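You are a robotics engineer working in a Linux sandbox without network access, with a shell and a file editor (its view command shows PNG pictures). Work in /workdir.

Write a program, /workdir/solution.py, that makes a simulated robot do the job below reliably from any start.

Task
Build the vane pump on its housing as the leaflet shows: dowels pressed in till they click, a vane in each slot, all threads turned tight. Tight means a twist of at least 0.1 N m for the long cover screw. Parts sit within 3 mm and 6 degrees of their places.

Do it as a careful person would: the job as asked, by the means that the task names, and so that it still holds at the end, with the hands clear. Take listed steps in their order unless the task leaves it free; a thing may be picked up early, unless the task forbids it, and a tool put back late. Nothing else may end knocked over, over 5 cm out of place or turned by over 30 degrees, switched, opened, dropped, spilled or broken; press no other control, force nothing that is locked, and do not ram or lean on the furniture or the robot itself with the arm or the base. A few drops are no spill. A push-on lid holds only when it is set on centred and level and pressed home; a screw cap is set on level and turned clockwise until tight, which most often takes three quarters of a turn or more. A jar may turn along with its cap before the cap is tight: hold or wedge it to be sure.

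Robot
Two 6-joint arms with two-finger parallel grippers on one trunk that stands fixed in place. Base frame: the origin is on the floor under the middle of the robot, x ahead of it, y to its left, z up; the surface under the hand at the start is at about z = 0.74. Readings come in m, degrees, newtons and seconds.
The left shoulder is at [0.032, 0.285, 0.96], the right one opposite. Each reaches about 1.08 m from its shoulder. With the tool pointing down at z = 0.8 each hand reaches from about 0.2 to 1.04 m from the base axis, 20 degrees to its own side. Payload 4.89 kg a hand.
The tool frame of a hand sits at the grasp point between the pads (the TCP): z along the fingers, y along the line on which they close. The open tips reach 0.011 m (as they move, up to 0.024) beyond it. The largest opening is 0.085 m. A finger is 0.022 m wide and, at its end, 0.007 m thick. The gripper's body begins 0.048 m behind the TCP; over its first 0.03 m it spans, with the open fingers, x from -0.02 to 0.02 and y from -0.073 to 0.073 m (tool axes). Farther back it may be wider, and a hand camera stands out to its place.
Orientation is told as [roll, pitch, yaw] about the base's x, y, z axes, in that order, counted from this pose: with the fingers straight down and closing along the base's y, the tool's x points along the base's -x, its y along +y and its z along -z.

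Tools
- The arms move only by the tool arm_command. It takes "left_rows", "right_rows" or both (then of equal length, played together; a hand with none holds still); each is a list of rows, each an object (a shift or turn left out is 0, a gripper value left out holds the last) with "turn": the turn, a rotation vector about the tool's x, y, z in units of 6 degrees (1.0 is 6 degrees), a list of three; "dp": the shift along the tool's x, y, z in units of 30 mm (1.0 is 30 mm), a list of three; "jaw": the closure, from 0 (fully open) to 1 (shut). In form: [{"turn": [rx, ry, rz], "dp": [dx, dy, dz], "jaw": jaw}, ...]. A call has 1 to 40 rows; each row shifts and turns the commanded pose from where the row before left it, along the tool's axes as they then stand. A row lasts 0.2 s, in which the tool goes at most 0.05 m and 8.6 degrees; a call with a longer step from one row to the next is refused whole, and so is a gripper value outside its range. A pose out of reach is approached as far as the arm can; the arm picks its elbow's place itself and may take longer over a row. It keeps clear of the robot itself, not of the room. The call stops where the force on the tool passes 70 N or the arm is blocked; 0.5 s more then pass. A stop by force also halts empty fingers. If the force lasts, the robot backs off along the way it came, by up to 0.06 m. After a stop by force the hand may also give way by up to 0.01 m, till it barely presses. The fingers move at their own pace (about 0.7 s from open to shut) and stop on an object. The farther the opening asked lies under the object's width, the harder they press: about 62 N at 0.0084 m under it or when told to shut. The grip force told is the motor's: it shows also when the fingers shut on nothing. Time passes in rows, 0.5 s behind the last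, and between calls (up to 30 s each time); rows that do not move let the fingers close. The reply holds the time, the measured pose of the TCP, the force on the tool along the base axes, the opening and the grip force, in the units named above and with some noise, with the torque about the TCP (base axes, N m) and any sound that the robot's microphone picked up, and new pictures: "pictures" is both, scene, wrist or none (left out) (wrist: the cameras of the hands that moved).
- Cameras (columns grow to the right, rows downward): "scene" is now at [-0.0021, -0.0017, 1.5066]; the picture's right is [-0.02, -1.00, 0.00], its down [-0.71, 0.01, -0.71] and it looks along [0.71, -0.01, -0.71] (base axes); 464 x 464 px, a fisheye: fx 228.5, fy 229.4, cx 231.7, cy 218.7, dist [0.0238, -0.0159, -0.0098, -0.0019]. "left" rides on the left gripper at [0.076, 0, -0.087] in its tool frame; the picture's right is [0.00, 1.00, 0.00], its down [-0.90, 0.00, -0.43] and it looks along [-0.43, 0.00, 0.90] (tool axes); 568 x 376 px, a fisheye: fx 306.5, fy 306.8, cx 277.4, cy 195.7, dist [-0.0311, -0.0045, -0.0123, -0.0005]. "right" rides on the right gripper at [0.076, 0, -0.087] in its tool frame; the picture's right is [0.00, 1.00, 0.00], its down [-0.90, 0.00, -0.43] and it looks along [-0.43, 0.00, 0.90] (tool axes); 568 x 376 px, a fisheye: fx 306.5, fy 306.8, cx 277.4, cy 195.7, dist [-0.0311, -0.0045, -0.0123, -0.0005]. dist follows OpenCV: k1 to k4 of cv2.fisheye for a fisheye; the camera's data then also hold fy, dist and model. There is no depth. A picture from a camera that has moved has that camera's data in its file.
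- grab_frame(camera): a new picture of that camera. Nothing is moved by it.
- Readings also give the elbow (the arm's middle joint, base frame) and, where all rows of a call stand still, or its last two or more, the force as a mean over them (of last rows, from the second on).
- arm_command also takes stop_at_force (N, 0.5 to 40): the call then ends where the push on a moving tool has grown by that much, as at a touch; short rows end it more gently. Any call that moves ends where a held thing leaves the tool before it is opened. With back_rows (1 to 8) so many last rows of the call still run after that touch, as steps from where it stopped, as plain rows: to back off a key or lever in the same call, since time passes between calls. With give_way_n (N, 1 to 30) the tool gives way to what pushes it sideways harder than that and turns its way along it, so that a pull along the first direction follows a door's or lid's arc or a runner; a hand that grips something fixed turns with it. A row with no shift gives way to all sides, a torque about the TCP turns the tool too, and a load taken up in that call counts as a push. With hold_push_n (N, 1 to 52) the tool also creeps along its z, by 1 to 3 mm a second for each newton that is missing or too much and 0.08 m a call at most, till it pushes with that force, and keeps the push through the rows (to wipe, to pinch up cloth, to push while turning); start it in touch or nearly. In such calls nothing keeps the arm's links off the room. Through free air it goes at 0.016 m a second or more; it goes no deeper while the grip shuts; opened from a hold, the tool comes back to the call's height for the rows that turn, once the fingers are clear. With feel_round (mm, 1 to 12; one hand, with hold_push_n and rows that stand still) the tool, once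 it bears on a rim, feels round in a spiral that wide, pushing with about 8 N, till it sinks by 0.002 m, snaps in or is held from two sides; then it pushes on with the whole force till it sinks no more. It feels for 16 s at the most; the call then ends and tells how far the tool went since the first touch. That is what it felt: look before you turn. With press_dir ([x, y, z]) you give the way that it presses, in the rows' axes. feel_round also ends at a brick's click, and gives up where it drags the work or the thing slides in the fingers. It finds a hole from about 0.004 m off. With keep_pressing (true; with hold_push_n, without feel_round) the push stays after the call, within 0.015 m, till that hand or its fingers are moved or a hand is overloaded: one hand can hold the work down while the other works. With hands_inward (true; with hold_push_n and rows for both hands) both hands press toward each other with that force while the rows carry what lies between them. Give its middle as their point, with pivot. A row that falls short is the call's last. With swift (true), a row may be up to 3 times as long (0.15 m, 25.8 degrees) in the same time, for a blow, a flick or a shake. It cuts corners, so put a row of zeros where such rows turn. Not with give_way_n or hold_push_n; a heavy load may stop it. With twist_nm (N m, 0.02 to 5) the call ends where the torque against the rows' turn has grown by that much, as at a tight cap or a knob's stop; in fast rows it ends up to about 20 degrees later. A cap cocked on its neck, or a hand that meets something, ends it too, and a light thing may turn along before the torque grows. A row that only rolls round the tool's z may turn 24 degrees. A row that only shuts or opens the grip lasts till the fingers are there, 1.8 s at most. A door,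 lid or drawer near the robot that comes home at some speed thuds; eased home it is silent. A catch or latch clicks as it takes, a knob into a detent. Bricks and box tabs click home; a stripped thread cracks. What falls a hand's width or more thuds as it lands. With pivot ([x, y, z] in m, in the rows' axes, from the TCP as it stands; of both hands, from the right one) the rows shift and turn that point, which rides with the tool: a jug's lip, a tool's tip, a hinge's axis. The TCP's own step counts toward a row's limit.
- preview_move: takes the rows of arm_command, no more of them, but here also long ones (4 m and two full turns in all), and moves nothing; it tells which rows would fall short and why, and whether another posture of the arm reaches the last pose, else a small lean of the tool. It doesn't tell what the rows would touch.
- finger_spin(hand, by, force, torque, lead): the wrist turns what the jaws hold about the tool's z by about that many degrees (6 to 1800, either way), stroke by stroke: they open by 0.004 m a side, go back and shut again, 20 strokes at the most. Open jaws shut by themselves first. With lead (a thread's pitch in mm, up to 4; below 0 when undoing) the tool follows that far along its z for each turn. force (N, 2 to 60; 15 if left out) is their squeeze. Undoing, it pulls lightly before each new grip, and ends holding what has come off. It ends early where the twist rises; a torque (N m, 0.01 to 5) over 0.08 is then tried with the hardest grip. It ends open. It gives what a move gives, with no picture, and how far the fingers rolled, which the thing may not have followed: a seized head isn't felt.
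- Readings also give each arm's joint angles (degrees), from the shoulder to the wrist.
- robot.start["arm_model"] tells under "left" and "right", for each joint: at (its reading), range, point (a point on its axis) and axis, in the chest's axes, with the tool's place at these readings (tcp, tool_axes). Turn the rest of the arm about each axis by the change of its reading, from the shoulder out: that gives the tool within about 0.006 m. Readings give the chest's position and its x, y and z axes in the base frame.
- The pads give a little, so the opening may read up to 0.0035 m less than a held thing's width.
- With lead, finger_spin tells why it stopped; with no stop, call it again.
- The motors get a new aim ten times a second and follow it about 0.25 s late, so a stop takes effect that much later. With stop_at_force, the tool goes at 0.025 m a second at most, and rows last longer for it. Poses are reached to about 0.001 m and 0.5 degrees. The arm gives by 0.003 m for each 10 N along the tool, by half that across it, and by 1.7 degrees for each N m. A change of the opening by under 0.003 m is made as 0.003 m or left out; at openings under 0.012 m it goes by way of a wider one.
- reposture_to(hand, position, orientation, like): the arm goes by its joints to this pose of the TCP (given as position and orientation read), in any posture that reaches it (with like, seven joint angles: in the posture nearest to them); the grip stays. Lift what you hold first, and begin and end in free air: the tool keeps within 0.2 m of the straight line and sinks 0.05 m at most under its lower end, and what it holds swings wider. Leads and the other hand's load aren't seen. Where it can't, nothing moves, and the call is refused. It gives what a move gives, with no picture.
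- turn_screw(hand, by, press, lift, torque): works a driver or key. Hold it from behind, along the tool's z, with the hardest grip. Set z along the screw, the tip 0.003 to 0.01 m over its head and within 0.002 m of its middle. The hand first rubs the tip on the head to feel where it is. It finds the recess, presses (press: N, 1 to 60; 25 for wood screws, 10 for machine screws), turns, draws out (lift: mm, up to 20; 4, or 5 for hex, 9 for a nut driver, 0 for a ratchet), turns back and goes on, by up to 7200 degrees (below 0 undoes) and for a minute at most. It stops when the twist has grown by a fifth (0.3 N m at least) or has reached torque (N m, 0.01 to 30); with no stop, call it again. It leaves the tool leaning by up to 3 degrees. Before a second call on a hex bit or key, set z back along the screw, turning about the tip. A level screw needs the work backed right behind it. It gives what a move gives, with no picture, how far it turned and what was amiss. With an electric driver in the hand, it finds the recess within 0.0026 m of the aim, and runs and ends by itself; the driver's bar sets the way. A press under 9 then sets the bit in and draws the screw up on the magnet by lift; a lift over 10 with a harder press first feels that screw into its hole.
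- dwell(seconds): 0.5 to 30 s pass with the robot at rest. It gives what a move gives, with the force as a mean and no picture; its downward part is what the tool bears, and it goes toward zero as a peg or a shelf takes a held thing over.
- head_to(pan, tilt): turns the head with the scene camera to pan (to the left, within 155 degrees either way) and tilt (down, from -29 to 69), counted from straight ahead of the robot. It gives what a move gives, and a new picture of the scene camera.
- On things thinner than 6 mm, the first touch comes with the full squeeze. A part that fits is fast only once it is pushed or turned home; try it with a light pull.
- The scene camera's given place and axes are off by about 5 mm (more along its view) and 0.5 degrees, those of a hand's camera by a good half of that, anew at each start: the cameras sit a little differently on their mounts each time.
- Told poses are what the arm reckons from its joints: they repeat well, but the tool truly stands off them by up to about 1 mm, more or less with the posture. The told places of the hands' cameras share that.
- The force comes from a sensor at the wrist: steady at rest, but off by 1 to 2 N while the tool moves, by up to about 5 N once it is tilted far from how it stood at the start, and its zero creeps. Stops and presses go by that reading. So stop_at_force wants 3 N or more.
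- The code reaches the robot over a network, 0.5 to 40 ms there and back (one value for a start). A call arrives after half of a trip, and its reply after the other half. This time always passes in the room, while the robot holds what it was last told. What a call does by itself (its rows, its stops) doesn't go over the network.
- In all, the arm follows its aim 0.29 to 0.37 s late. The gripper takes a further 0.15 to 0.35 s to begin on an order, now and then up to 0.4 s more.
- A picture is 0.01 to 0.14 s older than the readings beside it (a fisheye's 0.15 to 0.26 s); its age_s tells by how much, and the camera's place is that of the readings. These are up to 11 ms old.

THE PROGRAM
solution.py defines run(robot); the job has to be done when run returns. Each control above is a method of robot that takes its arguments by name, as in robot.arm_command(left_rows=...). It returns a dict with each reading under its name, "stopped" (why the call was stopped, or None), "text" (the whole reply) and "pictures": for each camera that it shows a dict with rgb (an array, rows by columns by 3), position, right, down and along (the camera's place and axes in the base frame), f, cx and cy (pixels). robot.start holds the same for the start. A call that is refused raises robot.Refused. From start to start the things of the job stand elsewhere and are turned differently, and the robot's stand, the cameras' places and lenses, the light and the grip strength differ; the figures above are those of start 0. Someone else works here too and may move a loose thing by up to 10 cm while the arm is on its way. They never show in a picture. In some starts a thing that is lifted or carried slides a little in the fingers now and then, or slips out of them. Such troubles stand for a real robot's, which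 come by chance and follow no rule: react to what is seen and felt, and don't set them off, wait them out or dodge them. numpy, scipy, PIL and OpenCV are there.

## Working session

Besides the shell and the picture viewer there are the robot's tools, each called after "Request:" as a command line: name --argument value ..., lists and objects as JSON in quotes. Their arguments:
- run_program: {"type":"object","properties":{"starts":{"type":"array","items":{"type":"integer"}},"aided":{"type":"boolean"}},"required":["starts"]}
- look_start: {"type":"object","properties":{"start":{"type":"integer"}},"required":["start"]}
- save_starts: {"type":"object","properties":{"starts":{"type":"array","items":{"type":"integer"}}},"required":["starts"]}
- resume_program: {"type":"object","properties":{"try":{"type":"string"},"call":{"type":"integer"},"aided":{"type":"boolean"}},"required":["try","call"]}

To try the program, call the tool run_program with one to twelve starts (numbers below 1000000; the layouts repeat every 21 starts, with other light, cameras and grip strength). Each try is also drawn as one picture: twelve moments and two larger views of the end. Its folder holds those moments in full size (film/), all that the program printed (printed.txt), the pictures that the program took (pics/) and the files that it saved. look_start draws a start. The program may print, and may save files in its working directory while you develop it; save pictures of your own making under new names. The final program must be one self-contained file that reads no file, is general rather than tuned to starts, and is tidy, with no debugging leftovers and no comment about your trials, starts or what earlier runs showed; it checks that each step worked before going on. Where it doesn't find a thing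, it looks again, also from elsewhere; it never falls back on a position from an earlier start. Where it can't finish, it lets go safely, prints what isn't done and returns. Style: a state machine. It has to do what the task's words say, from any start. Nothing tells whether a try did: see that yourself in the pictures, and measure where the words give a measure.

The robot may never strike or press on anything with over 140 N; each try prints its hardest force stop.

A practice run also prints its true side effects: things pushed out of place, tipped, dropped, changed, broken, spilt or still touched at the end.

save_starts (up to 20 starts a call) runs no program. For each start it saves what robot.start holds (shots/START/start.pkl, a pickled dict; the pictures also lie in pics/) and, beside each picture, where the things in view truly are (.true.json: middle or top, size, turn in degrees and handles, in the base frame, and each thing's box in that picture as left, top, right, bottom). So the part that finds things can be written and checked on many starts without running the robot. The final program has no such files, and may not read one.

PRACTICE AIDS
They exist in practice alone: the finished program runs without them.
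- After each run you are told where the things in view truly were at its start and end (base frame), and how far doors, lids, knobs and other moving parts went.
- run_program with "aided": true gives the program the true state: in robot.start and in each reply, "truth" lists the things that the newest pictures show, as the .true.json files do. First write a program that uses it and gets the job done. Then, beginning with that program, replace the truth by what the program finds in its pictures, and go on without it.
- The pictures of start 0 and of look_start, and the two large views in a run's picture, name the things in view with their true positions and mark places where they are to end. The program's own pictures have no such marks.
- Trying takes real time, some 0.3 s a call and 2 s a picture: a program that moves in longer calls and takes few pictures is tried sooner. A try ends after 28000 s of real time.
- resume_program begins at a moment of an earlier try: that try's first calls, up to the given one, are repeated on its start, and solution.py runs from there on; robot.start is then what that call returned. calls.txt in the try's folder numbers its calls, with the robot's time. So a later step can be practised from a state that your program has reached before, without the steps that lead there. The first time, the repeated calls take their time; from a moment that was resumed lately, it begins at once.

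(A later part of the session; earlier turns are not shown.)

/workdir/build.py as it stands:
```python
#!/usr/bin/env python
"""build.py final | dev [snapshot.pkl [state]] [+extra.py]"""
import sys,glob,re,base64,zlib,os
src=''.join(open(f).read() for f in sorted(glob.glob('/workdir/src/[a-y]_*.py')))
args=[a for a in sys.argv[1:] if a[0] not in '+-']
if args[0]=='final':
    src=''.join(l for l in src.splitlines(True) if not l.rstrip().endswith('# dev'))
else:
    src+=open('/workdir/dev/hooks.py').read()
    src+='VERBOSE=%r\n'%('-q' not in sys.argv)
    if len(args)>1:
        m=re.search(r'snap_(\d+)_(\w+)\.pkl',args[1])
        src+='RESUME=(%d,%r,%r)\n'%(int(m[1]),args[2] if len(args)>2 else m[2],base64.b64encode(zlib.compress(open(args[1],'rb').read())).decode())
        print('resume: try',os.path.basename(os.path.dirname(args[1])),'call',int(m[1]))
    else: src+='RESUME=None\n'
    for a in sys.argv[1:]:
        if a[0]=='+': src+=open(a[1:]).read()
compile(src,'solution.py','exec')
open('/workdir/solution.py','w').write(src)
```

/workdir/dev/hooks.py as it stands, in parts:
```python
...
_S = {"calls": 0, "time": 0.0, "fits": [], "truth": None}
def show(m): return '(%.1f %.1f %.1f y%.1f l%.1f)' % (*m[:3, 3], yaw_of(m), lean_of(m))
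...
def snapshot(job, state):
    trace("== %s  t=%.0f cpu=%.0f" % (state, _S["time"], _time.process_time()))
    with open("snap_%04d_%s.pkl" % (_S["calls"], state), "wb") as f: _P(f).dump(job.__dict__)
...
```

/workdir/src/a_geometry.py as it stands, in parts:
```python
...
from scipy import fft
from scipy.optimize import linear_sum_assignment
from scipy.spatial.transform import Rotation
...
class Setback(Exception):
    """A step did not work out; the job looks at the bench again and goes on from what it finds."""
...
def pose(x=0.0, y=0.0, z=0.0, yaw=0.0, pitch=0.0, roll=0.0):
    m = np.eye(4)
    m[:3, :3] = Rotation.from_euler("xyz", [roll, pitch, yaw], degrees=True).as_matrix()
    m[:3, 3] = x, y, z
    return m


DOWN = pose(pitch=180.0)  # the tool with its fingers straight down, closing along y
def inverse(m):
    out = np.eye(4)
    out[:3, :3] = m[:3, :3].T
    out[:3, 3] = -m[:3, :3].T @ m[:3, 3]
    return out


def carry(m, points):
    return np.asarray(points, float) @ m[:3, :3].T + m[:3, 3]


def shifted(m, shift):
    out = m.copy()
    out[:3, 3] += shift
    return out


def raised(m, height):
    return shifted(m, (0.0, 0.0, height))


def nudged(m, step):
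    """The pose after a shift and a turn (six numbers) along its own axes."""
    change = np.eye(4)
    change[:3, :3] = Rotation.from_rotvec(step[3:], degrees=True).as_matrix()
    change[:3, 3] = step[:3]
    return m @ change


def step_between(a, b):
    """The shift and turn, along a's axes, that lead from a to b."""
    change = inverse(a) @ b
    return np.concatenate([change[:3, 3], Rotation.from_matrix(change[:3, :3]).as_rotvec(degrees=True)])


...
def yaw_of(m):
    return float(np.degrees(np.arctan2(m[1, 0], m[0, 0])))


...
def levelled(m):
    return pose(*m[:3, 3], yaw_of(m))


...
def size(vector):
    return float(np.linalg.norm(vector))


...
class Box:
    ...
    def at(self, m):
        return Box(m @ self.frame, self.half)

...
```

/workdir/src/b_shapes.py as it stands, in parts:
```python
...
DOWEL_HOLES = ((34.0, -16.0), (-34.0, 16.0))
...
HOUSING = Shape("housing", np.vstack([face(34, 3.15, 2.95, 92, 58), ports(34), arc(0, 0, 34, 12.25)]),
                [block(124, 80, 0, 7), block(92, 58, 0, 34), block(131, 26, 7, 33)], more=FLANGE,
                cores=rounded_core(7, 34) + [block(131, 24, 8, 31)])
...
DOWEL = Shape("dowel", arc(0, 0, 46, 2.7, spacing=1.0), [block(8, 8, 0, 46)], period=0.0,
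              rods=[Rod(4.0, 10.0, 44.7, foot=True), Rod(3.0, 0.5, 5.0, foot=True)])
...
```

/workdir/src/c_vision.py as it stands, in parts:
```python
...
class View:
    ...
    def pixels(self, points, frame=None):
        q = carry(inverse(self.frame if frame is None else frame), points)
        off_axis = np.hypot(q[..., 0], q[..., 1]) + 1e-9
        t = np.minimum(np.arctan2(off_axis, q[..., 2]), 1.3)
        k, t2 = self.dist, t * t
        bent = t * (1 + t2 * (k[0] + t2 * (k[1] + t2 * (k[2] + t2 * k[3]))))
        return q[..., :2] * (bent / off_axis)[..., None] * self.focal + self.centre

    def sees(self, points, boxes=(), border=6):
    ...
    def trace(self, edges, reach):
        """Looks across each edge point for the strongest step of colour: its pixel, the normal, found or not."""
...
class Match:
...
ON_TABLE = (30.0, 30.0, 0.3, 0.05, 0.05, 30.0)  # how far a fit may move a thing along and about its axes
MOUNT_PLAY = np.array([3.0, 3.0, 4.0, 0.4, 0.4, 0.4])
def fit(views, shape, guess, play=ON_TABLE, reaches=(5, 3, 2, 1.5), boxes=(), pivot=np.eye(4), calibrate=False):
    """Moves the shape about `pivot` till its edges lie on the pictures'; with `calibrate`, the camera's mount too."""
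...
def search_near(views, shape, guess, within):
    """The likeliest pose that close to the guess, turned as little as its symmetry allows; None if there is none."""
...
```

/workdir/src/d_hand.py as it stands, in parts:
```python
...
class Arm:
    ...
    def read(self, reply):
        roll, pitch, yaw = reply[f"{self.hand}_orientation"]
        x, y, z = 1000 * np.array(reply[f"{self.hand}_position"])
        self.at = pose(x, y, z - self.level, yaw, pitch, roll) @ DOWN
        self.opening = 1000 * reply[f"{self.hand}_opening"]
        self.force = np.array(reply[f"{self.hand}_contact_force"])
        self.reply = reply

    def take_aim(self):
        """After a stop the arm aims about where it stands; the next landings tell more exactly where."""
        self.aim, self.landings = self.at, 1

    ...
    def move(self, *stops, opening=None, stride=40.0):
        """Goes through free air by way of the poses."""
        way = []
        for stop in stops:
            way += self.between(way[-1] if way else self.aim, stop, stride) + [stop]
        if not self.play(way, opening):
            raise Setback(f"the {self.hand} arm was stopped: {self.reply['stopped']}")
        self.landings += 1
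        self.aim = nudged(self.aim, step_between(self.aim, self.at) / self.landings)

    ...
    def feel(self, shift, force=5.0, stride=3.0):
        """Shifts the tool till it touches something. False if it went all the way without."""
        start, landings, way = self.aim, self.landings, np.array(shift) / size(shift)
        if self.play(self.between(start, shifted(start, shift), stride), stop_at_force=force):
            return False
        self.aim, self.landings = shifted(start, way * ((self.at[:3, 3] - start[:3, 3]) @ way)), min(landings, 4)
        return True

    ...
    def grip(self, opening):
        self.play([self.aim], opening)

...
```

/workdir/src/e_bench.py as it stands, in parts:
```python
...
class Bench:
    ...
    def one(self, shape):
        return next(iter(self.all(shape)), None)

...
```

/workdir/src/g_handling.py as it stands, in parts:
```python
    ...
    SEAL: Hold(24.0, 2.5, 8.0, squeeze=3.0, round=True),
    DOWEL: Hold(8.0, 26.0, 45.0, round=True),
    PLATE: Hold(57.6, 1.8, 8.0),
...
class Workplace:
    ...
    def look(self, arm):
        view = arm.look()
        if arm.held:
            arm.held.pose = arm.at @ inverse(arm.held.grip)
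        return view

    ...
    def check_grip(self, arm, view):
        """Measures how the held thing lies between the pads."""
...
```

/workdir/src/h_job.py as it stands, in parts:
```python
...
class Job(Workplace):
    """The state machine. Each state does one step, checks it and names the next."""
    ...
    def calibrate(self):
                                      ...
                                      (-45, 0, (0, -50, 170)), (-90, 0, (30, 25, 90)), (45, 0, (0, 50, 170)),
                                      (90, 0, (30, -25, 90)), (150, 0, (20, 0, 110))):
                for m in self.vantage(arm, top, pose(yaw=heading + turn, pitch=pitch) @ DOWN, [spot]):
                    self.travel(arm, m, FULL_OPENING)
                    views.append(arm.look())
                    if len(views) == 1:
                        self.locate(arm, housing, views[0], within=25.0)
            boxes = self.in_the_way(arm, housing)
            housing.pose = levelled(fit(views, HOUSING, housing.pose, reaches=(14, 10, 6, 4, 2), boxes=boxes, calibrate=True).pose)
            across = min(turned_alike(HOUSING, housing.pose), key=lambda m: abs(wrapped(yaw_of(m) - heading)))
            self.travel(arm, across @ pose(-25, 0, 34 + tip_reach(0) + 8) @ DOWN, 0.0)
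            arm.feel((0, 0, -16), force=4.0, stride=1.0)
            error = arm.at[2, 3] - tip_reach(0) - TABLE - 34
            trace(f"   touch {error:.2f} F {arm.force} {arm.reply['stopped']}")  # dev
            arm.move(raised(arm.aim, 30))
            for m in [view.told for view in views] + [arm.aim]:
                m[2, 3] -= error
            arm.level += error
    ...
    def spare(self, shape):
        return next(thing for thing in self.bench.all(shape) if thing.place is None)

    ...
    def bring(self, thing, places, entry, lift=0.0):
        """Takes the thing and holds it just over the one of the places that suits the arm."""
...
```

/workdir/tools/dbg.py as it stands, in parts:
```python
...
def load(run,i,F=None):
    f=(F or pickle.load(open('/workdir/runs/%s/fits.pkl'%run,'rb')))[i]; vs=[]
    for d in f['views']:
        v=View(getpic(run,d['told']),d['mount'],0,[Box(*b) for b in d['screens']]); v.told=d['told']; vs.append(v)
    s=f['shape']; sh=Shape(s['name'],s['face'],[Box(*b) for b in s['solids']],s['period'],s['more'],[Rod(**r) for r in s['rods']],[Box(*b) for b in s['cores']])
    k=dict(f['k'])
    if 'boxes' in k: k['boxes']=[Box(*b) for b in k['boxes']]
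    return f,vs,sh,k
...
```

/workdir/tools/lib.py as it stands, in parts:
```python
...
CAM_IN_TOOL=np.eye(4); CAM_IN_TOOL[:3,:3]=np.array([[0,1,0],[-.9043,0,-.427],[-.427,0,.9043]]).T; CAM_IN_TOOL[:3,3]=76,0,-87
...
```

View /workdir/start0/pics/000_scene.png

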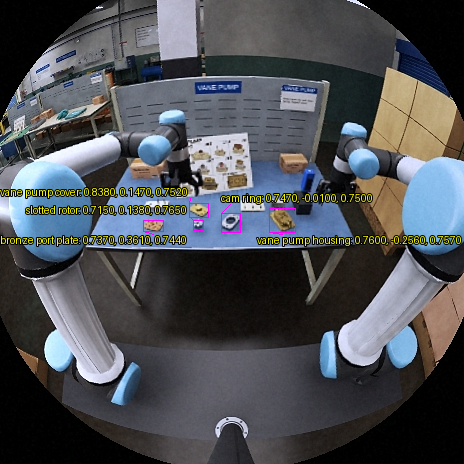

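```bash
cd /workdir; python - <<'E'
import re
p='src/c_vision.py'; s=open(p).read()
s+='''

def find_mount(views, shape, guess, boxes):
    """Sets the camera's mount so that all views agree on where the standing shape is, and tells where that is."""
    mount, sights = views[0].mount, []
    for view in views:
        m = search_near([view], shape, guess, 14.0)
        match = fit([view], shape, guess if m is None else m, play=(5, 5, 6, 1, 1, 3), boxes=boxes)
        points = shape.edges[::6, :3]
        points = points[view.sees(carry(match.pose, points), boxes)]
        if match.support > 0.5:
            sights.append((view, points, view.pixels(carry(match.pose, points))))
    if len(sights) < 4:
        return Match(guess, 0.0, 0.0)

    def misses(x):
        m = nudged(guess, x[:6])
        return np.concatenate([x / np.concatenate([ON_TABLE, MOUNT_PLAY])] + [
            (view.pixels(carry(m, points), nudged(view.told, x[6:])) - uv).ravel() for view, points, uv in sights])

    x = least_squares(misses, np.concatenate([np.zeros(6), mount]), loss="soft_l1").x
    mount[:] = x[6:]
    return fit(views, shape, pose(*nudged(guess, x[:6])[:2, 3], guess[2, 3], yaw_of(guess) + x[5]),
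               play=(5, 5, 0.1, 0.2, 0.2, 5), reaches=(3, 2, 1.5), boxes=boxes, calibrate=True)
'''
open(p,'w').write(s)
p='src/a_geometry.py'; s=open(p).read()
s=s.replace("from scipy.optimize import linear_sum_assignment","from scipy.optimize import least_squares, linear_sum_assignment")
open(p,'w').write(s)
E
cat > tools/t9.py <<'E'
from dbg import *
F=pickle.load(open('/workdir/runs/011_start0/fits.pkl','rb'))
for i,f in enumerate(F):
    if f['k'].get('calibrate') and len(f['views'])>4:
        f,vs,sh,k=load('011_start0',i,F)
        mount=np.zeros(6)
        for v in vs: v.mount=mount
        t=time.time()
        g=f['guess'].copy(); g[2,3]=740; g=levelled(g)
        m=find_mount(vs,HOUSING,g,k['boxes'])
        print(i,np.round(mount,2),show(m.pose),round(m.support,2),round(time.time()-t,1))
        print(' '.join(str(np.round(step_between(m.pose,fit([v],HOUSING,m.pose,boxes=k['boxes']).pose)[:2],2)) for v in vs))
E
cd tools; python t9.py
```

```text
12 [ 0.93 -0.31  3.37 -0.19 -0.21  0.05] (702.2 -122.2 740.0 y-29.9 l0.2) 0.77 0.7
[-0.16 -0.31] [0.21 0.08] [-0.29  0.01] [ 0.23 -0.27] [0.02 0.04] [-0.34  0.04] [0.09 0.08] [ 0.   -0.08]
13 [ 0.93 -0.25  3.22 -0.19 -0.21  0.05] (702.2 -122.2 740.0 y-29.9 l0.2) 0.77 0.7
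[-0.17 -0.31] [0.2  0.08] [-0.29  0.01] [ 0.23 -0.26] [0.03 0.05] [-0.34  0.04] [0.1  0.07] [ 0.01 -0.08]
15 [ 2.78 -1.1  -4.5  -0.18  0.28  0.09] (702.6 -122.0 740.0 y-29.8 l0.2) 0.67 0.7
[ 0.87 -1.11] [-0.82 -0.21] [-0.19 -0.62] [0.08 0.26] [ 0.04 -0.01] [0.09 0.03] [-0.07  0.28] [ 0.15 -0.09]
16 [ 2.81 -1.27 -4.11 -0.17  0.28  0.09] (702.6 -122.0 740.0 y-29.8 l0.2) 0.67 0.6
[ 0.86 -1.1 ] [-0.83 -0.21] [-0.19 -0.61] [0.08 0.26] [ 0.05 -0.01] [0.09 0.03] [-0.08  0.28] [ 0.15 -0.1 ]
```

```bash
cd /workdir/tools; cat > t9.py <<'E'
from dbg import *
F=pickle.load(open('/workdir/runs/011_start0/fits.pkl','rb'))
f,vs,sh,k=load('011_start0',16,F)
for mount in ([1.67,0.11,-3.61,0.18,0.5,0.59],[2.81,-1.27,-4.11,-0.17,0.28,0.09]):
  print(mount)
  for v in vs:
    v.mount=np.array(mount)
    g=pose(702.4,-122.1,740,-29.8)
    m=fit([v],HOUSING,search_near([v],HOUSING,g,14),boxes=k['boxes'],play=(5,5,6,1,1,3))
    print(show(v.told@inverse(CAM_IN_TOOL)@DOWN), np.round(step_between(g,m.pose),2), round(m.support,2))
E
python t9.py; sed -n 60,82p ../runs/011_start0/calls.txt | cut -c1-200; cat ../runs/011_start0/pics/$(ls ../runs/011_start0/pics | grep json | grep -v true | sed -n 30p)
```

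```text
[1.67, 0.11, -3.61, 0.18, 0.5, 0.59]
(699.5 -123.1 963.9 y-31.5 l0.0) [ 0.65 -0.31 -0.13  0.08 -0.09 -0.25] 0.74
(682.6 -112.6 873.9 y-31.4 l0.0) [-0.28 -0.17 -0.91  0.21  0.01 -0.32] 0.81
(738.9 -146.4 903.9 y-31.4 l0.0) [-0.04  0.03 -0.54  0.2  -0.04 -0.27] 0.81
(749.3 -109.9 943.9 y-76.0 l0.0) [ 0.17  1.21 -0.21 -0.07 -0.09 -0.33] 0.91
(663.6 -135.3 864.9 y-121.0 l0.0) [ 0.3  -0.17  0.41 -0.21 -0.07 -0.21] 0.84
(712.7 -171.3 943.6 y13.7 l0.0) [-0.01  0.69  0.03  0.34  0.19 -0.49] 0.85
(694.8 -83.5 864.7 y58.9 l0.0) [-0.05  0.59 -0.37  0.08  0.57 -0.33] 0.83
(690.6 -105.4 884.2 y118.8 l0.0) [ 0.22 -0.16  0.34 -0.58  0.29 -0.36] 0.79
[2.81, -1.27, -4.11, -0.17, 0.28, 0.09]
(699.5 -123.1 963.9 y-31.5 l0.0) [ 1.07 -0.93  0.29 -0.23 -0.37  0.1 ] 0.74
(682.6 -112.6 873.9 y-31.4 l0.0) [-0.37 -0.02 -0.43 -0.17 -0.29  0.04] 0.81
(738.9 -146.4 903.9 y-31.4 l0.0) [ 0.05 -0.44 -0.48 -0.1  -0.32  0.1 ] 0.81
(749.3 -109.9 943.9 y-76.0 l0.0) [ 0.26  0.42  0.49 -0.54 -0.04  0.02] 0.91
(663.6 -135.3 864.9 y-121.0 l0.0) [ 0.19  0.14  0.39 -0.51  0.3   0.15] 0.83
(712.7 -171.3 943.6 y13.7 l0.0) [ 0.32  0.38  0.05  0.32 -0.24 -0.08] 0.86
(694.8 -83.5 864.7 y58.9 l0.0) [ 0.05  0.61 -0.    0.38  0.18  0.03] 0.83
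(690.6 -105.4 884.2 y118.8 l0.0) [ 0.33  0.    0.59 -0.09  0.36 -0.01] 0.79
60 109.5 s arm_command
61 110.5 s arm_command
62 114.2 s arm_command
63 118.2 s arm_command
64 118.2 s grab_frame
65 119.8 s arm_command
66 119.8 s grab_frame
67 121.0 s arm_command
68 121.0 s grab_frame
69 123.3 s arm_command
70 123.3 s grab_frame
71 125.5 s arm_command
72 125.5 s grab_frame
73 130.4 s arm_command
74 130.4 s grab_frame
75 132.7 s arm_command
76 132.7 s grab_frame
77 135.3 s arm_command
78 135.3 s grab_frame
79 140.9 s arm_command
80 144.2 s arm_command
81 145.2 s arm_command
82 153.2 s arm_command
{"position": [0.703, -0.07, 0.9513], "right": [0.857, -0.5153, -0.001], "down": [-0.465, -0.7742, 0.4293], "along": [-0.222, -0.3674, -0.9031], "f": 306.5, "cx": 277.4, "cy": 195.7, "fy": 306.8, "dist": [-0.0311, -0.0045, -0.0123, -0.0005], "model": "fisheye", "age_s": 0.234}
```

```bash
cd /workdir; python - <<'E'
p='src/d_hand.py'; s=open(p).read()
s=s.replace('''        if not self.play(way, opening):
            raise Setback(f"the {self.hand} arm was stopped: {self.reply['stopped']}")
        self.landings += 1
''','''        if not self.play(way + way[-1:] * 2, opening):  # the still rows let the arm come to rest before a picture
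            raise Setback(f"the {self.hand} arm was stopped: {self.reply['stopped']}")
        self.landings = 1 if size(self.aim[:3, 3] - self.at[:3, 3]) > 1.5 else self.landings + 1
''')
open(p,'w').write(s)
p='src/h_job.py'; s=open(p).read()
s=s.replace('''            housing.pose = levelled(fit(views, HOUSING, housing.pose, reaches=(14, 10, 6, 4, 2), boxes=boxes, calibrate=True).pose)
''','''            housing.pose = levelled(find_mount(views, HOUSING, housing.pose, boxes).pose)
''')
open(p,'w').write(s)
E
cat > dev/x1.py <<'E'
Job.seal = lambda self: "done"
E
./build.py dev runs/011_start0/snap_0042_calibrate.pkl +dev/x1.py -q
```

```text
resume: try 011_start0 call 42
```

Request:
resume_program --try "011_start0" --call 42

```text
start 0: the program ran to its end; ended at 154 s after 39 calls; force stops 0; side effects: none; picture: runs/015_start0/film.png
truly, at the start (base frame, m): vane pump housing middle [0.76, -0.256, 0.757], turned -158.0 degrees; lip seal middle [0.979, 0.449, 0.744], turned 163.0 degrees; bronze port plate middle [0.737, 0.361, 0.744], turned -107.0 degrees; cam ring middle [0.747, -0.01, 0.75], turned -33.0 degrees; slotted rotor middle [0.715, 0.138, 0.765], turned 98.0 degrees; carbon vane middle [0.84, -0.08, 0.754], turned 0.0 degrees; carbon vane middle [0.84, -0.12, 0.754], turned 0.0 degrees; carbon vane middle [0.84, -0.16, 0.754], turned 0.0 degrees; carbon vane middle [0.88, -0.08, 0.754], turned 0.0 degrees; carbon vane middle [0.88, -0.12, 0.754], turned 0.0 degrees; carbon vane middle [0.88, -0.16, 0.754], turned 0.0 degrees; vane pump cover middle [0.838, 0.147, 0.752], turned -127.0 degrees; stepped dowel middle [0.87, 0.358, 0.776], turned -90.0 degrees; stepped dowel middle [0.87, 0.324, 0.776], turned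 -90.0 degrees; long cover screw middle [0.87, -0.23, 0.768], turned -90.0 degrees; long cover screw middle [0.87, -0.27, 0.768], turned -90.0 degrees
truly, at the end (base frame, m): vane pump housing middle [0.704, -0.121, 0.757], turned 150.0 degrees; lip seal middle [0.979, 0.449, 0.744], turned 163.0 degrees; bronze port plate middle [0.737, 0.361, 0.744], turned -107.0 degrees; cam ring middle [0.747, -0.01, 0.75], turned -33.0 degrees; slotted rotor middle [0.715, 0.138, 0.765], turned 98.0 degrees; carbon vane middle [0.84, -0.08, 0.754], turned 0.0 degrees; carbon vane middle [0.84, -0.12, 0.754], turned 0.0 degrees; carbon vane middle [0.84, -0.16, 0.754], turned 0.0 degrees; carbon vane middle [0.88, -0.08, 0.754], turned 0.0 degrees; carbon vane middle [0.88, -0.12, 0.754], turned 0.0 degrees; carbon vane middle [0.88, -0.16, 0.754], turned 0.0 degrees; vane pump cover middle [0.838, 0.147, 0.752], turned -127.0 degrees; long cover screw middle [0.87, -0.23, 0.768], turned -90.0 degrees; long cover screw middle [0.87, -0.27, 0.768], turned -90.0 degrees; electric cross screwdriver middle [0.85, -0.371, 0.899], turned 0.0 degrees; vane pump leaflet middle [1.071, 0.089, 0.873], turned -78.0 degrees
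truly, parts that move: way bar (green end pushed in: it drives in; red: o slides from -5 (shut) to 5 (open) mm: 5 at the start, 5 to 5 on the way, 5 at the end; electric cross screwdriver shaft turns from 0 (shut) to 360 (open) degrees: 0 at the start, 0 to 0 on the way, 0 at the end
  42 == calibrate  t=0 cpu=1
  44    locate housing (700.0 -122.8 743.1 y-29.8 l0.2) moved [ 0.54 -2.5  -0.01] sup 0.76
  60    touch -0.13 F [-0.3  0.5  1.3] stopped in row 11 (right hand): the force on the tool changed by as much as was asked; the commanded pose now lies on the row's line, as far along as the tool got
  61    right mount [ 0.68 -0.84  3.45 -0.27 -0.12 -0.04] (702.2 -122.2 740.0 y-29.8 l0.1) support 0.77 views 8
  61       [-0.04 -0.14] [0.21 0.12] [ 0.15 -0.09] [-0.  -0.1] [0.18 0.11] [-0.43  0.03] [0.1 0. ] [-0.18  0.11]
  64    locate housing (702.2 -127.2 736.6 y-29.8 l0.3) moved [ 2.44 -4.31 -0.02] sup 0.77
  80    touch -0.63 F [1.  0.3 0.1] stopped in row 15 (left hand): the force on the tool changed by as much as was asked; the commanded pose now lies on the row's line, as far along as the tool got
  81    left mount [ 2.31 -0.01 -3.41  0.18  0.39  0.32] (702.5 -122.0 740.0 y-29.9 l0.1) support 0.82 views 8
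  81       [-0.01  0.18] [ 0.32 -0.01] [ 0.1  -0.02] [-0.19 -0.08] [0.02 0.04] [-0.06 -0.07] [-0.12 -0.01] [0.08 0.05]
  81    lip seal (977.5 447.7 740.0 y-0.0 l0.0)
  81    port plate (736.1 360.8 740.0 y72.6 l0.0)
  81    cam ring (744.5 -10.8 740.0 y145.9 l0.0)
  81    rotor (713.8 136.6 740.0 y37.5 l0.0)
  81    cover (835.7 146.0 740.0 y53.7 l0.0)
  81    dowel rack (868.9 369.7 740.0 y88.8 l0.0)
  81    vane rack (857.9 -120.4 740.0 y90.0 l0.0)
  81    screw rack (868.9 -250.8 740.0 y90.0 l0.0)
  81    driver in its stand (849.0 -369.9 740.0 y0.0 l0.0)
  81 == seal  t=154 cpu=6
  81 == done  t=154 cpu=6
```

```bash
cd /workdir; sed -i 's/DOWEL: Hold(8.0, 26.0, 45.0, round=True)/DOWEL: Hold(8.0, 15.0, 45.0, round=True)/' src/g_handling.py
cat > dev/x1.py <<'E'
def tr(name):
    return [ (np.round(1000*np.array(t['centre'])).tolist(), t['yaw'], t['tilt']) for t in (_S['truth'] or []) if name in t['name']]
def taps(self, arm, place, entry, depth, offs):
    h=self.bench.one(HOUSING)
    for dx,dy in offs:
        tgt=nudged(raised(h.pose@place, entry+2.5)@arm.held.grip,(dx,dy,0,0,0,0))
        arm.move(raised(tgt,2),tgt)
        ref=h.pose@place@arm.held.grip
        tip=lambda: np.round(carry(inverse(ref),carry(arm.at@inverse(arm.held.grip),(0,0,0)))-carry(inverse(arm.held.grip),(0,0,0)),2)
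        a=tip()
        t=arm.feel((0,0,-2.5-depth),force=3.5,stride=0.7)
        trace("tap %s before %s after %s depth %.1f touch %s F %s"%((dx,dy),a[:2],tip()[:2],entry+tip()[2],t,arm.force))
        arm.move(raised(arm.aim,5))
    self.check_grip(arm,self.look(arm)); print(tr('housing'),tr(arm.held.shape.name))
def seal(self):
    arm, place = self.bring(self.spare(DOWEL), [pose(*DOWEL_HOLES[0], 24)], 10.0)
    snapshot(self,'hover')
    taps(self,arm,place,10,4,[(0,0),(0,0),(.6,0),(-.6,0),(0,.6),(0,-.6),(1.2,0),(-1.2,0),(0,1.2),(0,-1.2),(1.8,0),(-1.8,0),(0,1.8),(0,-1.8)])
    return "done"
Job.seal = seal
E
./build.py dev runs/015_start0/snap_0081_seal.pkl +dev/x1.py
```

```text
resume: try 015_start0 call 81
```

Request:
resume_program --try "015_start0" --call 81 --aided true

```text
start 0: the program ran to its end; ended at 256 s after 58 calls; force stops 0; side effects: vp dowel is still touched; picture: runs/016_start0/film.png
truly, at the start (base frame, m): vane pump housing middle [0.76, -0.256, 0.757], turned -158.0 degrees; lip seal middle [0.979, 0.449, 0.744], turned 163.0 degrees; bronze port plate middle [0.737, 0.361, 0.744], turned -107.0 degrees; cam ring middle [0.747, -0.01, 0.75], turned -33.0 degrees; slotted rotor middle [0.715, 0.138, 0.765], turned 98.0 degrees; carbon vane middle [0.84, -0.08, 0.754], turned 0.0 degrees; carbon vane middle [0.84, -0.12, 0.754], turned 0.0 degrees; carbon vane middle [0.84, -0.16, 0.754], turned 0.0 degrees; carbon vane middle [0.88, -0.08, 0.754], turned 0.0 degrees; carbon vane middle [0.88, -0.12, 0.754], turned 0.0 degrees; carbon vane middle [0.88, -0.16, 0.754], turned 0.0 degrees; vane pump cover middle [0.838, 0.147, 0.752], turned -127.0 degrees; stepped dowel middle [0.87, 0.358, 0.776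], turned -90.0 degrees; stepped dowel middle [0.87, 0.324, 0.776], turned -90.0 degrees; long cover screw middle [0.87, -0.23, 0.768], turned -90.0 degrees; long cover screw middle [0.87, -0.27, 0.768], turned -90.0 degrees
truly, at the end (base frame, m): vane pump housing middle [0.704, -0.121, 0.757], turned 150.0 degrees; lip seal middle [0.979, 0.449, 0.744], turned 163.0 degrees; bronze port plate middle [0.737, 0.361, 0.744], turned -107.0 degrees; cam ring middle [0.747, -0.01, 0.75], turned -33.0 degrees; slotted rotor middle [0.715, 0.138, 0.765], turned 98.0 degrees; carbon vane middle [0.84, -0.08, 0.754], turned 0.0 degrees; carbon vane middle [0.84, -0.12, 0.754], turned 0.0 degrees; carbon vane middle [0.84, -0.16, 0.754], turned 0.0 degrees; carbon vane middle [0.88, -0.08, 0.754], turned 0.0 degrees; carbon vane middle [0.88, -0.12, 0.754], turned 0.0 degrees; carbon vane middle [0.88, -0.16, 0.754], turned 0.0 degrees; vane pump cover middle [0.838, 0.147, 0.752], turned -127.0 degrees; stepped dowel middle [0.87, 0.358, 0.776], turned -90.0 degrees; stepped dowel middle [0.723, -0.154, 0.802], turned -138.0 degrees; long cover screw middle [0.87, -0.23, 0.768], turned -90.0 degrees; electric cross screwdriver middle [0.85, -0.371, 0.899], turned 0.0 degrees
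truly, parts that move: electric cross screwdriver shaft turns from 0 (shut) to 360 (open) degrees: 0 at the start, 0 to 0 on the way, 0 at the end
803.6 y-34.9 l0.0)
  83       fit#0 dowel rack sup 0.96 seen 0.96
  83    locate dowel rack (869.1 369.3 740.2 y89.9 l0.0) moved [-0.43 -0.16  1.08] sup 0.96
  85       fit#1 dowel sup 0.90 seen 0.86
  85    locate dowel (869.4 323.1 753.0 y89.9 l0.0) moved [-0.12 -0.39  0.  ] sup 0.90
  86    settle 0 miss 0.17 [-0.22  0.12  0.28 -0.    0.2   0.18]
  88    gripped dowel opening 7.6 off [ 0.27  0.    0.48 -0.    0.3   0.  ] F [ 0.7 -0.2 -0.1]
  90       fit#2 dowel sup 0.39 seen 0.26
  90    in hand [-0.41 -0.03 -0.03  0.   -0.03  0.  ] 0.39
  92       fit#3 housing sup 0.82 seen 0.96
  92    stack [-0.06  0.36  0.02  0.   -0.   -0.  ]
  92       fit#4 dowel sup 0.33 seen 0.26
  92    in hand [-0.55 -0.02 -0.04  0.   -0.07  0.  ] 0.33
  94       fit#5 dowel sup 0.32 seen 0.28
  94    in hand [-0.24  0.01 -0.03  0.01  0.25  0.  ] 0.32
  96    settle 1 miss 0.22 [-0.12 -0.25 -0.4  -0.1   0.4   0.18]
  96 == hover  t=176 cpu=1
  98 tap (0, 0) before [-0.12 -0.3 ] after [-0.5   0.07] depth 0.9 touch True F [1.2 0.2 0.2]
 101 tap (0, 0) before [-0.32 -0.04] after [-0.3   0.18] depth 1.0 touch True F [0.8 0.  0.3]
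 104 tap (0.6, 0) before [1.15 0.59] after [0.97 0.7 ] depth 0.1 touch True F [ 0.3 -0.2  0.4]
 107 tap (-0.6, 0) before [-0.36  0.17] after [-0.48  0.37] depth 1.1 touch True F [0.7 0.2 0.2]
 110 tap (0, 0.6) before [0.08 0.97] after [-0.22  0.92] depth 1.0 touch True F [ 0.8 -0.8  0.3]
 113 tap (0, -0.6) before [-0.09 -0.25] after [-0.13  0.25] depth 1.0 touch True F [ 0.3 -0.3  0.6]
 116 tap (1.2, 0) before [ 1.16 -0.02] after [1.04 0.17] depth -0.1 touch True F [ 0.3 -0.5  0.3]
 119 tap (-1.2, 0) before [-0.95 -0.18] after [-0.46  0.2 ] depth 0.6 touch True F [ 1.4 -0.1  0.3]
 122 tap (0, 1.2) before [-0.29  0.95] after [-0.36  0.81] depth 1.2 touch True F [0.8 0.1 0. ]
 125 tap (0, -1.2) before [-0.18 -1.33] after [-0.16 -1.11] depth 0.1 touch True F [0.4 0.5 0.1]
 128 tap (1.8, 0) before [1.76 0.13] after [1.84 0.43] depth 0.1 touch True F [ 0.5 -0.2  0. ]
 131 tap (-1.8, 0) before [-1.54  0.11] after [-1.63  0.17] depth -0.1 touch True F [ 0.9  0.3 -0.1]
 134 tap (0, 1.8) before [-0.37  1.8 ] after [-0.35  2.03] depth 0.0 touch True F [0.7 0.2 1. ]
 137 tap (0, -1.8) before [ 0.47 -1.9 ] after [ 0.51 -1.82] depth 0.1 touch True F [ 0.5 -0.2  0.5]
 139       fit#6 dowel sup 0.39 seen 0.26
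 139    in hand [-0.22 -0.03 -0.01  0.01 -0.16  0.  ] 0.39
[([704.0, -121.0, 757.0], 150.0, 0)] [([723.0, -154.0, 802.0], -138.0, 0)]
 139 == done  t=256 cpu=1
```

```bash
cd /workdir; grep -v "fit#" runs/016_start0/printed.txt | cut -c1-200
```

```text
  81 == seal  t=0 cpu=1
  81    plan left take (868.0 323.7 792.6 y8.8 l0.0) put (724.0 -152.8 803.6 y-34.9 l0.0)
  83    locate dowel rack (869.1 369.3 740.2 y89.9 l0.0) moved [-0.43 -0.16  1.08] sup 0.96
  85    locate dowel (869.4 323.1 753.0 y89.9 l0.0) moved [-0.12 -0.39  0.  ] sup 0.90
  86    settle 0 miss 0.17 [-0.22  0.12  0.28 -0.    0.2   0.18]
  88    gripped dowel opening 7.6 off [ 0.27  0.    0.48 -0.    0.3   0.  ] F [ 0.7 -0.2 -0.1]
  90    in hand [-0.41 -0.03 -0.03  0.   -0.03  0.  ] 0.39
  92    stack [-0.06  0.36  0.02  0.   -0.   -0.  ]
  92    in hand [-0.55 -0.02 -0.04  0.   -0.07  0.  ] 0.33
  94    in hand [-0.24  0.01 -0.03  0.01  0.25  0.  ] 0.32
  96    settle 1 miss 0.22 [-0.12 -0.25 -0.4  -0.1   0.4   0.18]
  96 == hover  t=176 cpu=1
  98 tap (0, 0) before [-0.12 -0.3 ] after [-0.5   0.07] depth 0.9 touch True F [1.2 0.2 0.2]
 101 tap (0, 0) before [-0.32 -0.04] after [-0.3   0.18] depth 1.0 touch True F [0.8 0.  0.3]
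 104 tap (0.6, 0) before [1.15 0.59] after [0.97 0.7 ] depth 0.1 touch True F [ 0.3 -0.2  0.4]
 107 tap (-0.6, 0) before [-0.36  0.17] after [-0.48  0.37] depth 1.1 touch True F [0.7 0.2 0.2]
 110 tap (0, 0.6) before [0.08 0.97] after [-0.22  0.92] depth 1.0 touch True F [ 0.8 -0.8  0.3]
 113 tap (0, -0.6) before [-0.09 -0.25] after [-0.13  0.25] depth 1.0 touch True F [ 0.3 -0.3  0.6]
 116 tap (1.2, 0) before [ 1.16 -0.02] after [1.04 0.17] depth -0.1 touch True F [ 0.3 -0.5  0.3]
 119 tap (-1.2, 0) before [-0.95 -0.18] after [-0.46  0.2 ] depth 0.6 touch True F [ 1.4 -0.1  0.3]
 122 tap (0, 1.2) before [-0.29  0.95] after [-0.36  0.81] depth 1.2 touch True F [0.8 0.1 0. ]
 125 tap (0, -1.2) before [-0.18 -1.33] after [-0.16 -1.11] depth 0.1 touch True F [0.4 0.5 0.1]
 128 tap (1.8, 0) before [1.76 0.13] after [1.84 0.43] depth 0.1 touch True F [ 0.5 -0.2  0. ]
 131 tap (-1.8, 0) before [-1.54  0.11] after [-1.63  0.17] depth -0.1 touch True F [ 0.9  0.3 -0.1]
 134 tap (0, 1.8) before [-0.37  1.8 ] after [-0.35  2.03] depth 0.0 touch True F [0.7 0.2 1. ]
 137 tap (0, -1.8) before [ 0.47 -1.9 ] after [ 0.51 -1.82] depth 0.1 touch True F [ 0.5 -0.2  0.5]
 139    in hand [-0.22 -0.03 -0.01  0.01 -0.16  0.  ] 0.39
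[([704.0, -121.0, 757.0], 150.0, 0)] [([723.0, -154.0, 802.0], -138.0, 0)]
 139 == done  t=256 cpu=1
```

```bash
cd /workdir; cat > dev/x1.py <<'E'
def tr(name):
    return [ (np.round(1000*np.array(t['centre'])).tolist(), t['yaw'], t['tilt']) for t in (_S['truth'] or []) if name in t['name']]
def hover(self):
    arm=self.arms[0]; place=pose(*DOWEL_HOLES[0],24); h=self.bench.one(HOUSING)
    ref=shifted(arm.aim,(0,0,-13))
    def pr(t): trace("%s d %s rot %s F %s T %s op %.1f"%(t,np.round(step_between(ref,arm.at)[:3],2),np.round(step_between(ref,arm.at)[3:],1),arm.force,arm.reply['left_wrist_torque'],arm.opening))
    def lk(): arm.look(); print(tr('dowel'),tr('housing'))
    arm.feel((0,0,-7),force=3.5,stride=0.7); pr('touch')
    for f in (10,18,26,33):
        arm.play([arm.aim]*8,hold_push_n=f,give_way_n=2); pr('press%d'%f); lk()
        if 'click' in arm.reply['text']: break
    arm.play([arm.aim]*8,hold_push_n=2,give_way_n=1); pr('unload')
    arm.grip(20); pr('open'); arm.take_aim()
    arm.move(raised(ref,50)); pr('up'); lk()
    arm.move(raised(ref,50),opening=0)
    arm.feel((0,0,-25),force=3.5,stride=1); pr('touch')
    for f in (30,40,52):
        arm.play([arm.aim]*8,hold_push_n=f,give_way_n=2); pr('press%d'%f); lk()
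        if 'click' in arm.reply['text']: break
    arm.play([arm.aim]*8,hold_push_n=2,give_way_n=1); pr('unload')
    arm.take_aim(); arm.move(raised(ref,60)); pr('up'); lk()
    return "done"
Job.hover = hover
E
./build.py dev runs/016_start0/snap_0096_hover.pkl +dev/x1.py
```

```text
resume: try 016_start0 call 96
```

Request:
resume_program --try "016_start0" --call 96 --aided true

```text
start 0: the program ran to its end; ended at 209 s after 24 calls; force stops 0; side effects: none; picture: runs/017_start0/film.png
truly, at the start (base frame, m): vane pump housing middle [0.76, -0.256, 0.757], turned -158.0 degrees; lip seal middle [0.979, 0.449, 0.744], turned 163.0 degrees; bronze port plate middle [0.737, 0.361, 0.744], turned -107.0 degrees; cam ring middle [0.747, -0.01, 0.75], turned -33.0 degrees; slotted rotor middle [0.715, 0.138, 0.765], turned 98.0 degrees; carbon vane middle [0.84, -0.08, 0.754], turned 0.0 degrees; carbon vane middle [0.84, -0.12, 0.754], turned 0.0 degrees; carbon vane middle [0.84, -0.16, 0.754], turned 0.0 degrees; carbon vane middle [0.88, -0.08, 0.754], turned 0.0 degrees; carbon vane middle [0.88, -0.12, 0.754], turned 0.0 degrees; carbon vane middle [0.88, -0.16, 0.754], turned 0.0 degrees; vane pump cover middle [0.838, 0.147, 0.752], turned -127.0 degrees; stepped dowel middle [0.87, 0.358, 0.776], turned -90.0 degrees; stepped dowel middle [0.87, 0.324, 0.776], turned -90.0 degrees; long cover screw middle [0.87, -0.23, 0.768], turned -90.0 degrees; long cover screw middle [0.87, -0.27, 0.768], turned -90.0 degrees
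truly, at the end (base frame, m): vane pump housing middle [0.703, -0.121, 0.757], turned 150.0 degrees; lip seal middle [0.979, 0.449, 0.744], turned 163.0 degrees; bronze port plate middle [0.737, 0.361, 0.744], turned -107.0 degrees; cam ring middle [0.747, -0.01, 0.75], turned -33.0 degrees; slotted rotor middle [0.715, 0.138, 0.765], turned 98.0 degrees; carbon vane middle [0.84, -0.08, 0.754], turned 0.0 degrees; carbon vane middle [0.84, -0.12, 0.754], turned 0.0 degrees; carbon vane middle [0.84, -0.16, 0.754], turned 0.0 degrees; carbon vane middle [0.88, -0.08, 0.754], turned 0.0 degrees; carbon vane middle [0.88, -0.12, 0.754], turned 0.0 degrees; carbon vane middle [0.88, -0.16, 0.754], turned 0.0 degrees; vane pump cover middle [0.838, 0.147, 0.752], turned -127.0 degrees; stepped dowel middle [0.87, 0.358, 0.776], turned -90.0 degrees; stepped dowel middle [0.725, -0.153, 0.79], turned -138.0 degrees; long cover screw middle [0.87, -0.23, 0.768], turned -90.0 degrees; long cover screw middle [0.87, -0.27, 0.768], turned -90.0 degrees
  96 == hover  t=0 cpu=1
  97 touch d [-0.34  0.07 -9.17] rot [-0.1  0.3  0.1] F [1.  0.1 0.8] T [-0.05, 0.13, 0.01] op 7.6
  98 press10 d [-0.44  0.12 -7.17] rot [-0.2 -0.   0.1] F [-1.2  1.6  9. ] T [0.0, 0.16, 0.0] op 7.6
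[([725.0, -153.0, 794.0], -138.0, 0)] [([704.0, -121.0, 757.0], 150.0, 0)]
 100 press18 d [-0.11  0.61 -5.57] rot [-0.2 -0.4  0.1] F [-0.9  0.5 16.9] T [-0.02, 0.04, 0.01] op 7.6
[([725.0, -152.0, 793.0], -138.0, 0)] [([704.0, -121.0, 757.0], 150.0, 0)]
 102 press26 d [ 0.07  0.36 -4.37] rot [-0.3 -0.7  0.1] F [-0.9  1.2 27.3] T [0.05, 0.06, 0.03] op 7.6
[([725.0, -152.0, 791.0], -138.0, 1)] [([704.0, -121.0, 757.0], 150.0, 0)]
 104 press33 d [-0.14  0.61 -0.97] rot [-0.2 -1.   0.1] F [ 0.9 -1.3 30.7] T [0.02, -0.07, 0.02] op 7.6
[([725.0, -152.0, 791.0], -138.0, 0)] [([704.0, -121.0, 757.0], 150.0, 0)]
 106 unload d [-0.19  0.89 -0.97] rot [ 0.1 -0.2  0.1] F [ 0.6 -0.3  2.3] T [0.07, 0.04, 0.02] op 7.6
 107 open d [0.04 0.72 0.73] rot [ 0.1 -0.2  0.1] F [ 0.7  0.  -0.3] T [-0.02, 0.09, 0.01] op 20.4
 108 up d [  0.46  -0.25 -50.37] rot [-0.3 -0.  -0.4] F [ 0.7  0.5 -0.2] T [-0.08, 0.1, 0.0] op 20.4
[([725.0, -152.0, 791.0], -138.0, 1)] [([703.0, -121.0, 757.0], 150.0, 0)]
 111 touch d [  0.54  -0.52 -35.36] rot [-0.3 -0.   0.1] F [0.5 0.6 0.6] T [-0.09, 0.07, 0.03] op 0.0
 112 press30 d [ -1.72  -0.77 -34.68] rot [-0.1 -1.   0.1] F [ 0.3  0.1 30.1] T [-0.02, 0.02, 0.01] op 0.0
[([726.0, -153.0, 791.0], -138.0, 5)] [([703.0, -121.0, 757.0], 150.0, 0)]
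 114 press40 d [ -2.54  -1.06 -34.19] rot [-0.1 -1.3  0.1] F [ 0.5 -1.  39.9] T [-0.07, 0.02, 0.0] op 0.0
[([726.0, -154.0, 791.0], -138.0, 6)] [([703.0, -121.0, 757.0], 150.0, 0)]
 116 press52 d [ -2.36  -1.67 -33.89] rot [-0.1 -1.6  0.1] F [-0.6 -0.9 52.1] T [-0.06, 0.02, 0.01] op 0.0
[([726.0, -154.0, 791.0], -138.0, 6)] [([703.0, -121.0, 757.0], 150.0, 0)]
 118 unload d [  0.87  -1.25 -33.86] rot [-0.1 -0.   0.1] F [0.3 0.5 2.8] T [-0.02, 0.04, -0.01] op 0.0
 119 up d [  0.94  -0.17 -58.76] rot [ 0.  -0.   0.1] F [ 0.4 -0.3 -0.3] T [0.03, 0.06, -0.01] op 0.0
[([725.0, -153.0, 790.0], -138.0, 2)] [([703.0, -121.0, 757.0], 150.0, 0)]
 120 == done  t=209 cpu=1
```

```bash
cd /workdir; cat > dev/x1.py <<'E'
def tr(name):
    return [ (np.round(1000*np.array(t['centre'])).tolist(), t['yaw'], t['tilt']) for t in (_S['truth'] or []) if name in t['name']]
def hover(self):
    arm=self.arms[0]; place=pose(*DOWEL_HOLES[0],24); h=self.bench.one(HOUSING)
    ref=shifted(arm.aim,(0,0,-13))
    arm.read(self.robot.start); arm.take_aim()
    def pr(t): trace("%s d %s rot %s F %s T %s op %.1f"%(t,np.round(step_between(ref,arm.at)[:3],2),np.round(step_between(ref,arm.at)[3:],1),arm.force,arm.reply['left_wrist_torque'],arm.opening))
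    def lk(): arm.look(); print(tr('dowel'),tr('housing'))
    arm.move(raised(ref,50),opening=0)
    arm.feel((0,0,-25),force=3.5,stride=1); pr('touch')
    tip0=carry(arm.at,(0,0,24.3))
    for i in range(14):
        err=carry(arm.at,(0,0,24.3))-tip0; err[2]=0
        d=-1.5*err+(0,0,-2.5)
        a=arm.aim
        ok=arm.play([shifted(a,d/2),shifted(a,d),shifted(a,d),shifted(a,d)]); pr('step %s'%np.round(err[:2],2)); lk()
        if 'click' in arm.reply['text'] or arm.force[2]>58 or not ok: break
    arm.move(raised(ref,60),stride=6); pr('up'); lk()
    return "done"
Job.hover = hover
E
./build.py dev runs/016_start0/snap_0096_hover.pkl +dev/x1.py
```

```text
resume: try 016_start0 call 96
```

Request:
resume_program --try "017_start0" --call 108 --aided true

```text
start 0: the program ran to its end; ended at 222 s after 32 calls; force stops 0; side effects: none; picture: runs/018_start0/film.png
truly, at the start (base frame, m): vane pump housing middle [0.76, -0.256, 0.757], turned -158.0 degrees; lip seal middle [0.979, 0.449, 0.744], turned 163.0 degrees; bronze port plate middle [0.737, 0.361, 0.744], turned -107.0 degrees; cam ring middle [0.747, -0.01, 0.75], turned -33.0 degrees; slotted rotor middle [0.715, 0.138, 0.765], turned 98.0 degrees; carbon vane middle [0.84, -0.08, 0.754], turned 0.0 degrees; carbon vane middle [0.84, -0.12, 0.754], turned 0.0 degrees; carbon vane middle [0.84, -0.16, 0.754], turned 0.0 degrees; carbon vane middle [0.88, -0.08, 0.754], turned 0.0 degrees; carbon vane middle [0.88, -0.12, 0.754], turned 0.0 degrees; carbon vane middle [0.88, -0.16, 0.754], turned 0.0 degrees; vane pump cover middle [0.838, 0.147, 0.752], turned -127.0 degrees; stepped dowel middle [0.87, 0.358, 0.776], turned -90.0 degrees; stepped dowel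 middle [0.87, 0.324, 0.776], turned -90.0 degrees; long cover screw middle [0.87, -0.23, 0.768], turned -90.0 degrees; long cover screw middle [0.87, -0.27, 0.768], turned -90.0 degrees
truly, at the end (base frame, m): vane pump housing middle [0.703, -0.121, 0.757], turned 150.0 degrees; lip seal middle [0.979, 0.449, 0.744], turned 163.0 degrees; bronze port plate middle [0.737, 0.361, 0.744], turned -107.0 degrees; cam ring middle [0.747, -0.01, 0.75], turned -33.0 degrees; slotted rotor middle [0.715, 0.138, 0.765], turned 98.0 degrees; carbon vane middle [0.84, -0.08, 0.754], turned 0.0 degrees; carbon vane middle [0.84, -0.12, 0.754], turned 0.0 degrees; carbon vane middle [0.84, -0.16, 0.754], turned 0.0 degrees; carbon vane middle [0.88, -0.08, 0.754], turned 0.0 degrees; carbon vane middle [0.88, -0.12, 0.754], turned 0.0 degrees; carbon vane middle [0.88, -0.16, 0.754], turned 0.0 degrees; vane pump cover middle [0.838, 0.147, 0.752], turned -127.0 degrees; stepped dowel middle [0.87, 0.358, 0.776], turned -90.0 degrees; stepped dowel middle [0.725, -0.152, 0.787], turned -138.0 degrees; long cover screw middle [0.87, -0.23, 0.768], turned -90.0 degrees; long cover screw middle [0.87, -0.27, 0.768], turned -90.0 degrees
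 [ 0.2 -0.6  0.2] F [-0.2  0.1 20.1] T [0.02, 0.02, 0.0] op 0.0
[([870.0, 358.0, 776.0], -90.0, 0), ([725.0, -152.0, 791.0], -138.0, 1)] [([703.0, -121.0, 757.0], 150.0, 0)]
 109 step [0.67 0.16] d [  0.24   0.29 -34.67] rot [ 0.2 -0.7  0.2] F [ 0.5  0.1 25.3] T [0.02, 0.03, 0.01] op 0.0
[([870.0, 358.0, 776.0], -90.0, 0), ([725.0, -152.0, 791.0], -138.0, 1)] [([703.0, -121.0, 757.0], 150.0, 0)]
 111 step [ 0.6  -0.06] d [  0.92  -0.66 -34.56] rot [ 0.2 -0.9  0.2] F [ 0.1  0.1 28.6] T [-0.03, -0.01, 0.01] op 0.0
[([870.0, 358.0, 776.0], -90.0, 0), ([725.0, -152.0, 791.0], -138.0, 1)] [([703.0, -121.0, 757.0], 150.0, 0)]
 113 step [-0.43 -0.51] d [  0.67  -0.49 -34.46] rot [ 0.2 -1.   0.2] F [-0.8 -0.7 32. ] T [-0.01, -0.06, 0.0] op 0.0
[([870.0, 358.0, 776.0], -90.0, 0), ([725.0, -152.0, 791.0], -138.0, 1)] [([703.0, -121.0, 757.0], 150.0, 0)]
 115 step [-0.09 -0.53] d [  0.1    1.13 -34.57] rot [ 0.2 -1.2  0.2] F [ 0.5 -0.5 36.8] T [0.02, -0.02, -0.02] op 0.0
[([870.0, 358.0, 776.0], -90.0, 0), ([726.0, -152.0, 791.0], -138.0, 2)] [([703.0, -121.0, 757.0], 150.0, 0)]
 117       [arm_command] None heard: snap
 117 step [1.37 0.42] d [  1.68   0.12 -30.76] rot [ 0.2 -1.1  0.2] F [ 0.9 -1.1 34. ] T [0.0, -0.04, 0.03] op 0.0
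[([870.0, 358.0, 776.0], -90.0, 0), ([725.0, -152.0, 787.0], -138.0, 0)] [([703.0, -121.0, 757.0], 150.0, 0)]
 119 step [-0.56  0.54] d [  1.4    0.07 -30.66] rot [ 0.1 -1.1  0.2] F [-0.9  2.4 38.9] T [0.09, -0.02, 0.02] op 0.0
[([870.0, 358.0, 776.0], -90.0, 0), ([725.0, -152.0, 787.0], -138.0, 0)] [([703.0, -121.0, 757.0], 150.0, 0)]
 121 step [-0.34  0.38] d [  1.04   0.08 -30.66] rot [ 0.1 -1.   0.2] F [-4.3  3.6 42.7] T [0.13, 0.08, 0.01] op 0.0
[([870.0, 358.0, 776.0], -90.0, 0), ([725.0, -152.0, 787.0], -138.0, 0)] [([703.0, -121.0, 757.0], 150.0, 0)]
 123 step [-0.07  0.2 ] d [  0.56  -0.08 -30.46] rot [ 0.  -1.2  0.2] F [-3.3  4.2 47.7] T [0.14, 0.07, 0.02] op 0.0
[([870.0, 358.0, 776.0], -90.0, 0), ([725.0, -152.0, 787.0], -138.0, 1)] [([703.0, -121.0, 757.0], 150.0, 0)]
 125 step [ 0.32 -0.21] d [  0.37  -0.18 -30.47] rot [ 0.  -1.2  0.2] F [-3.7  4.9 50.9] T [0.14, 0.11, 0.02] op 0.0
[([870.0, 358.0, 776.0], -90.0, 0), ([725.0, -152.0, 787.0], -138.0, 1)] [([703.0, -121.0, 757.0], 150.0, 0)]
 127 up d [  0.74   0.22 -59.76] rot [ 0.  -0.   0.1] F [ 0.6  0.1 -0.8] T [-0.03, 0.08, -0.03] op 0.0
[([870.0, 358.0, 776.0], -90.0, 0), ([725.0, -152.0, 787.0], -138.0, 1)] [([703.0, -121.0, 757.0], 150.0, 0)]
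 128 == done  t=222 cpu=1
```

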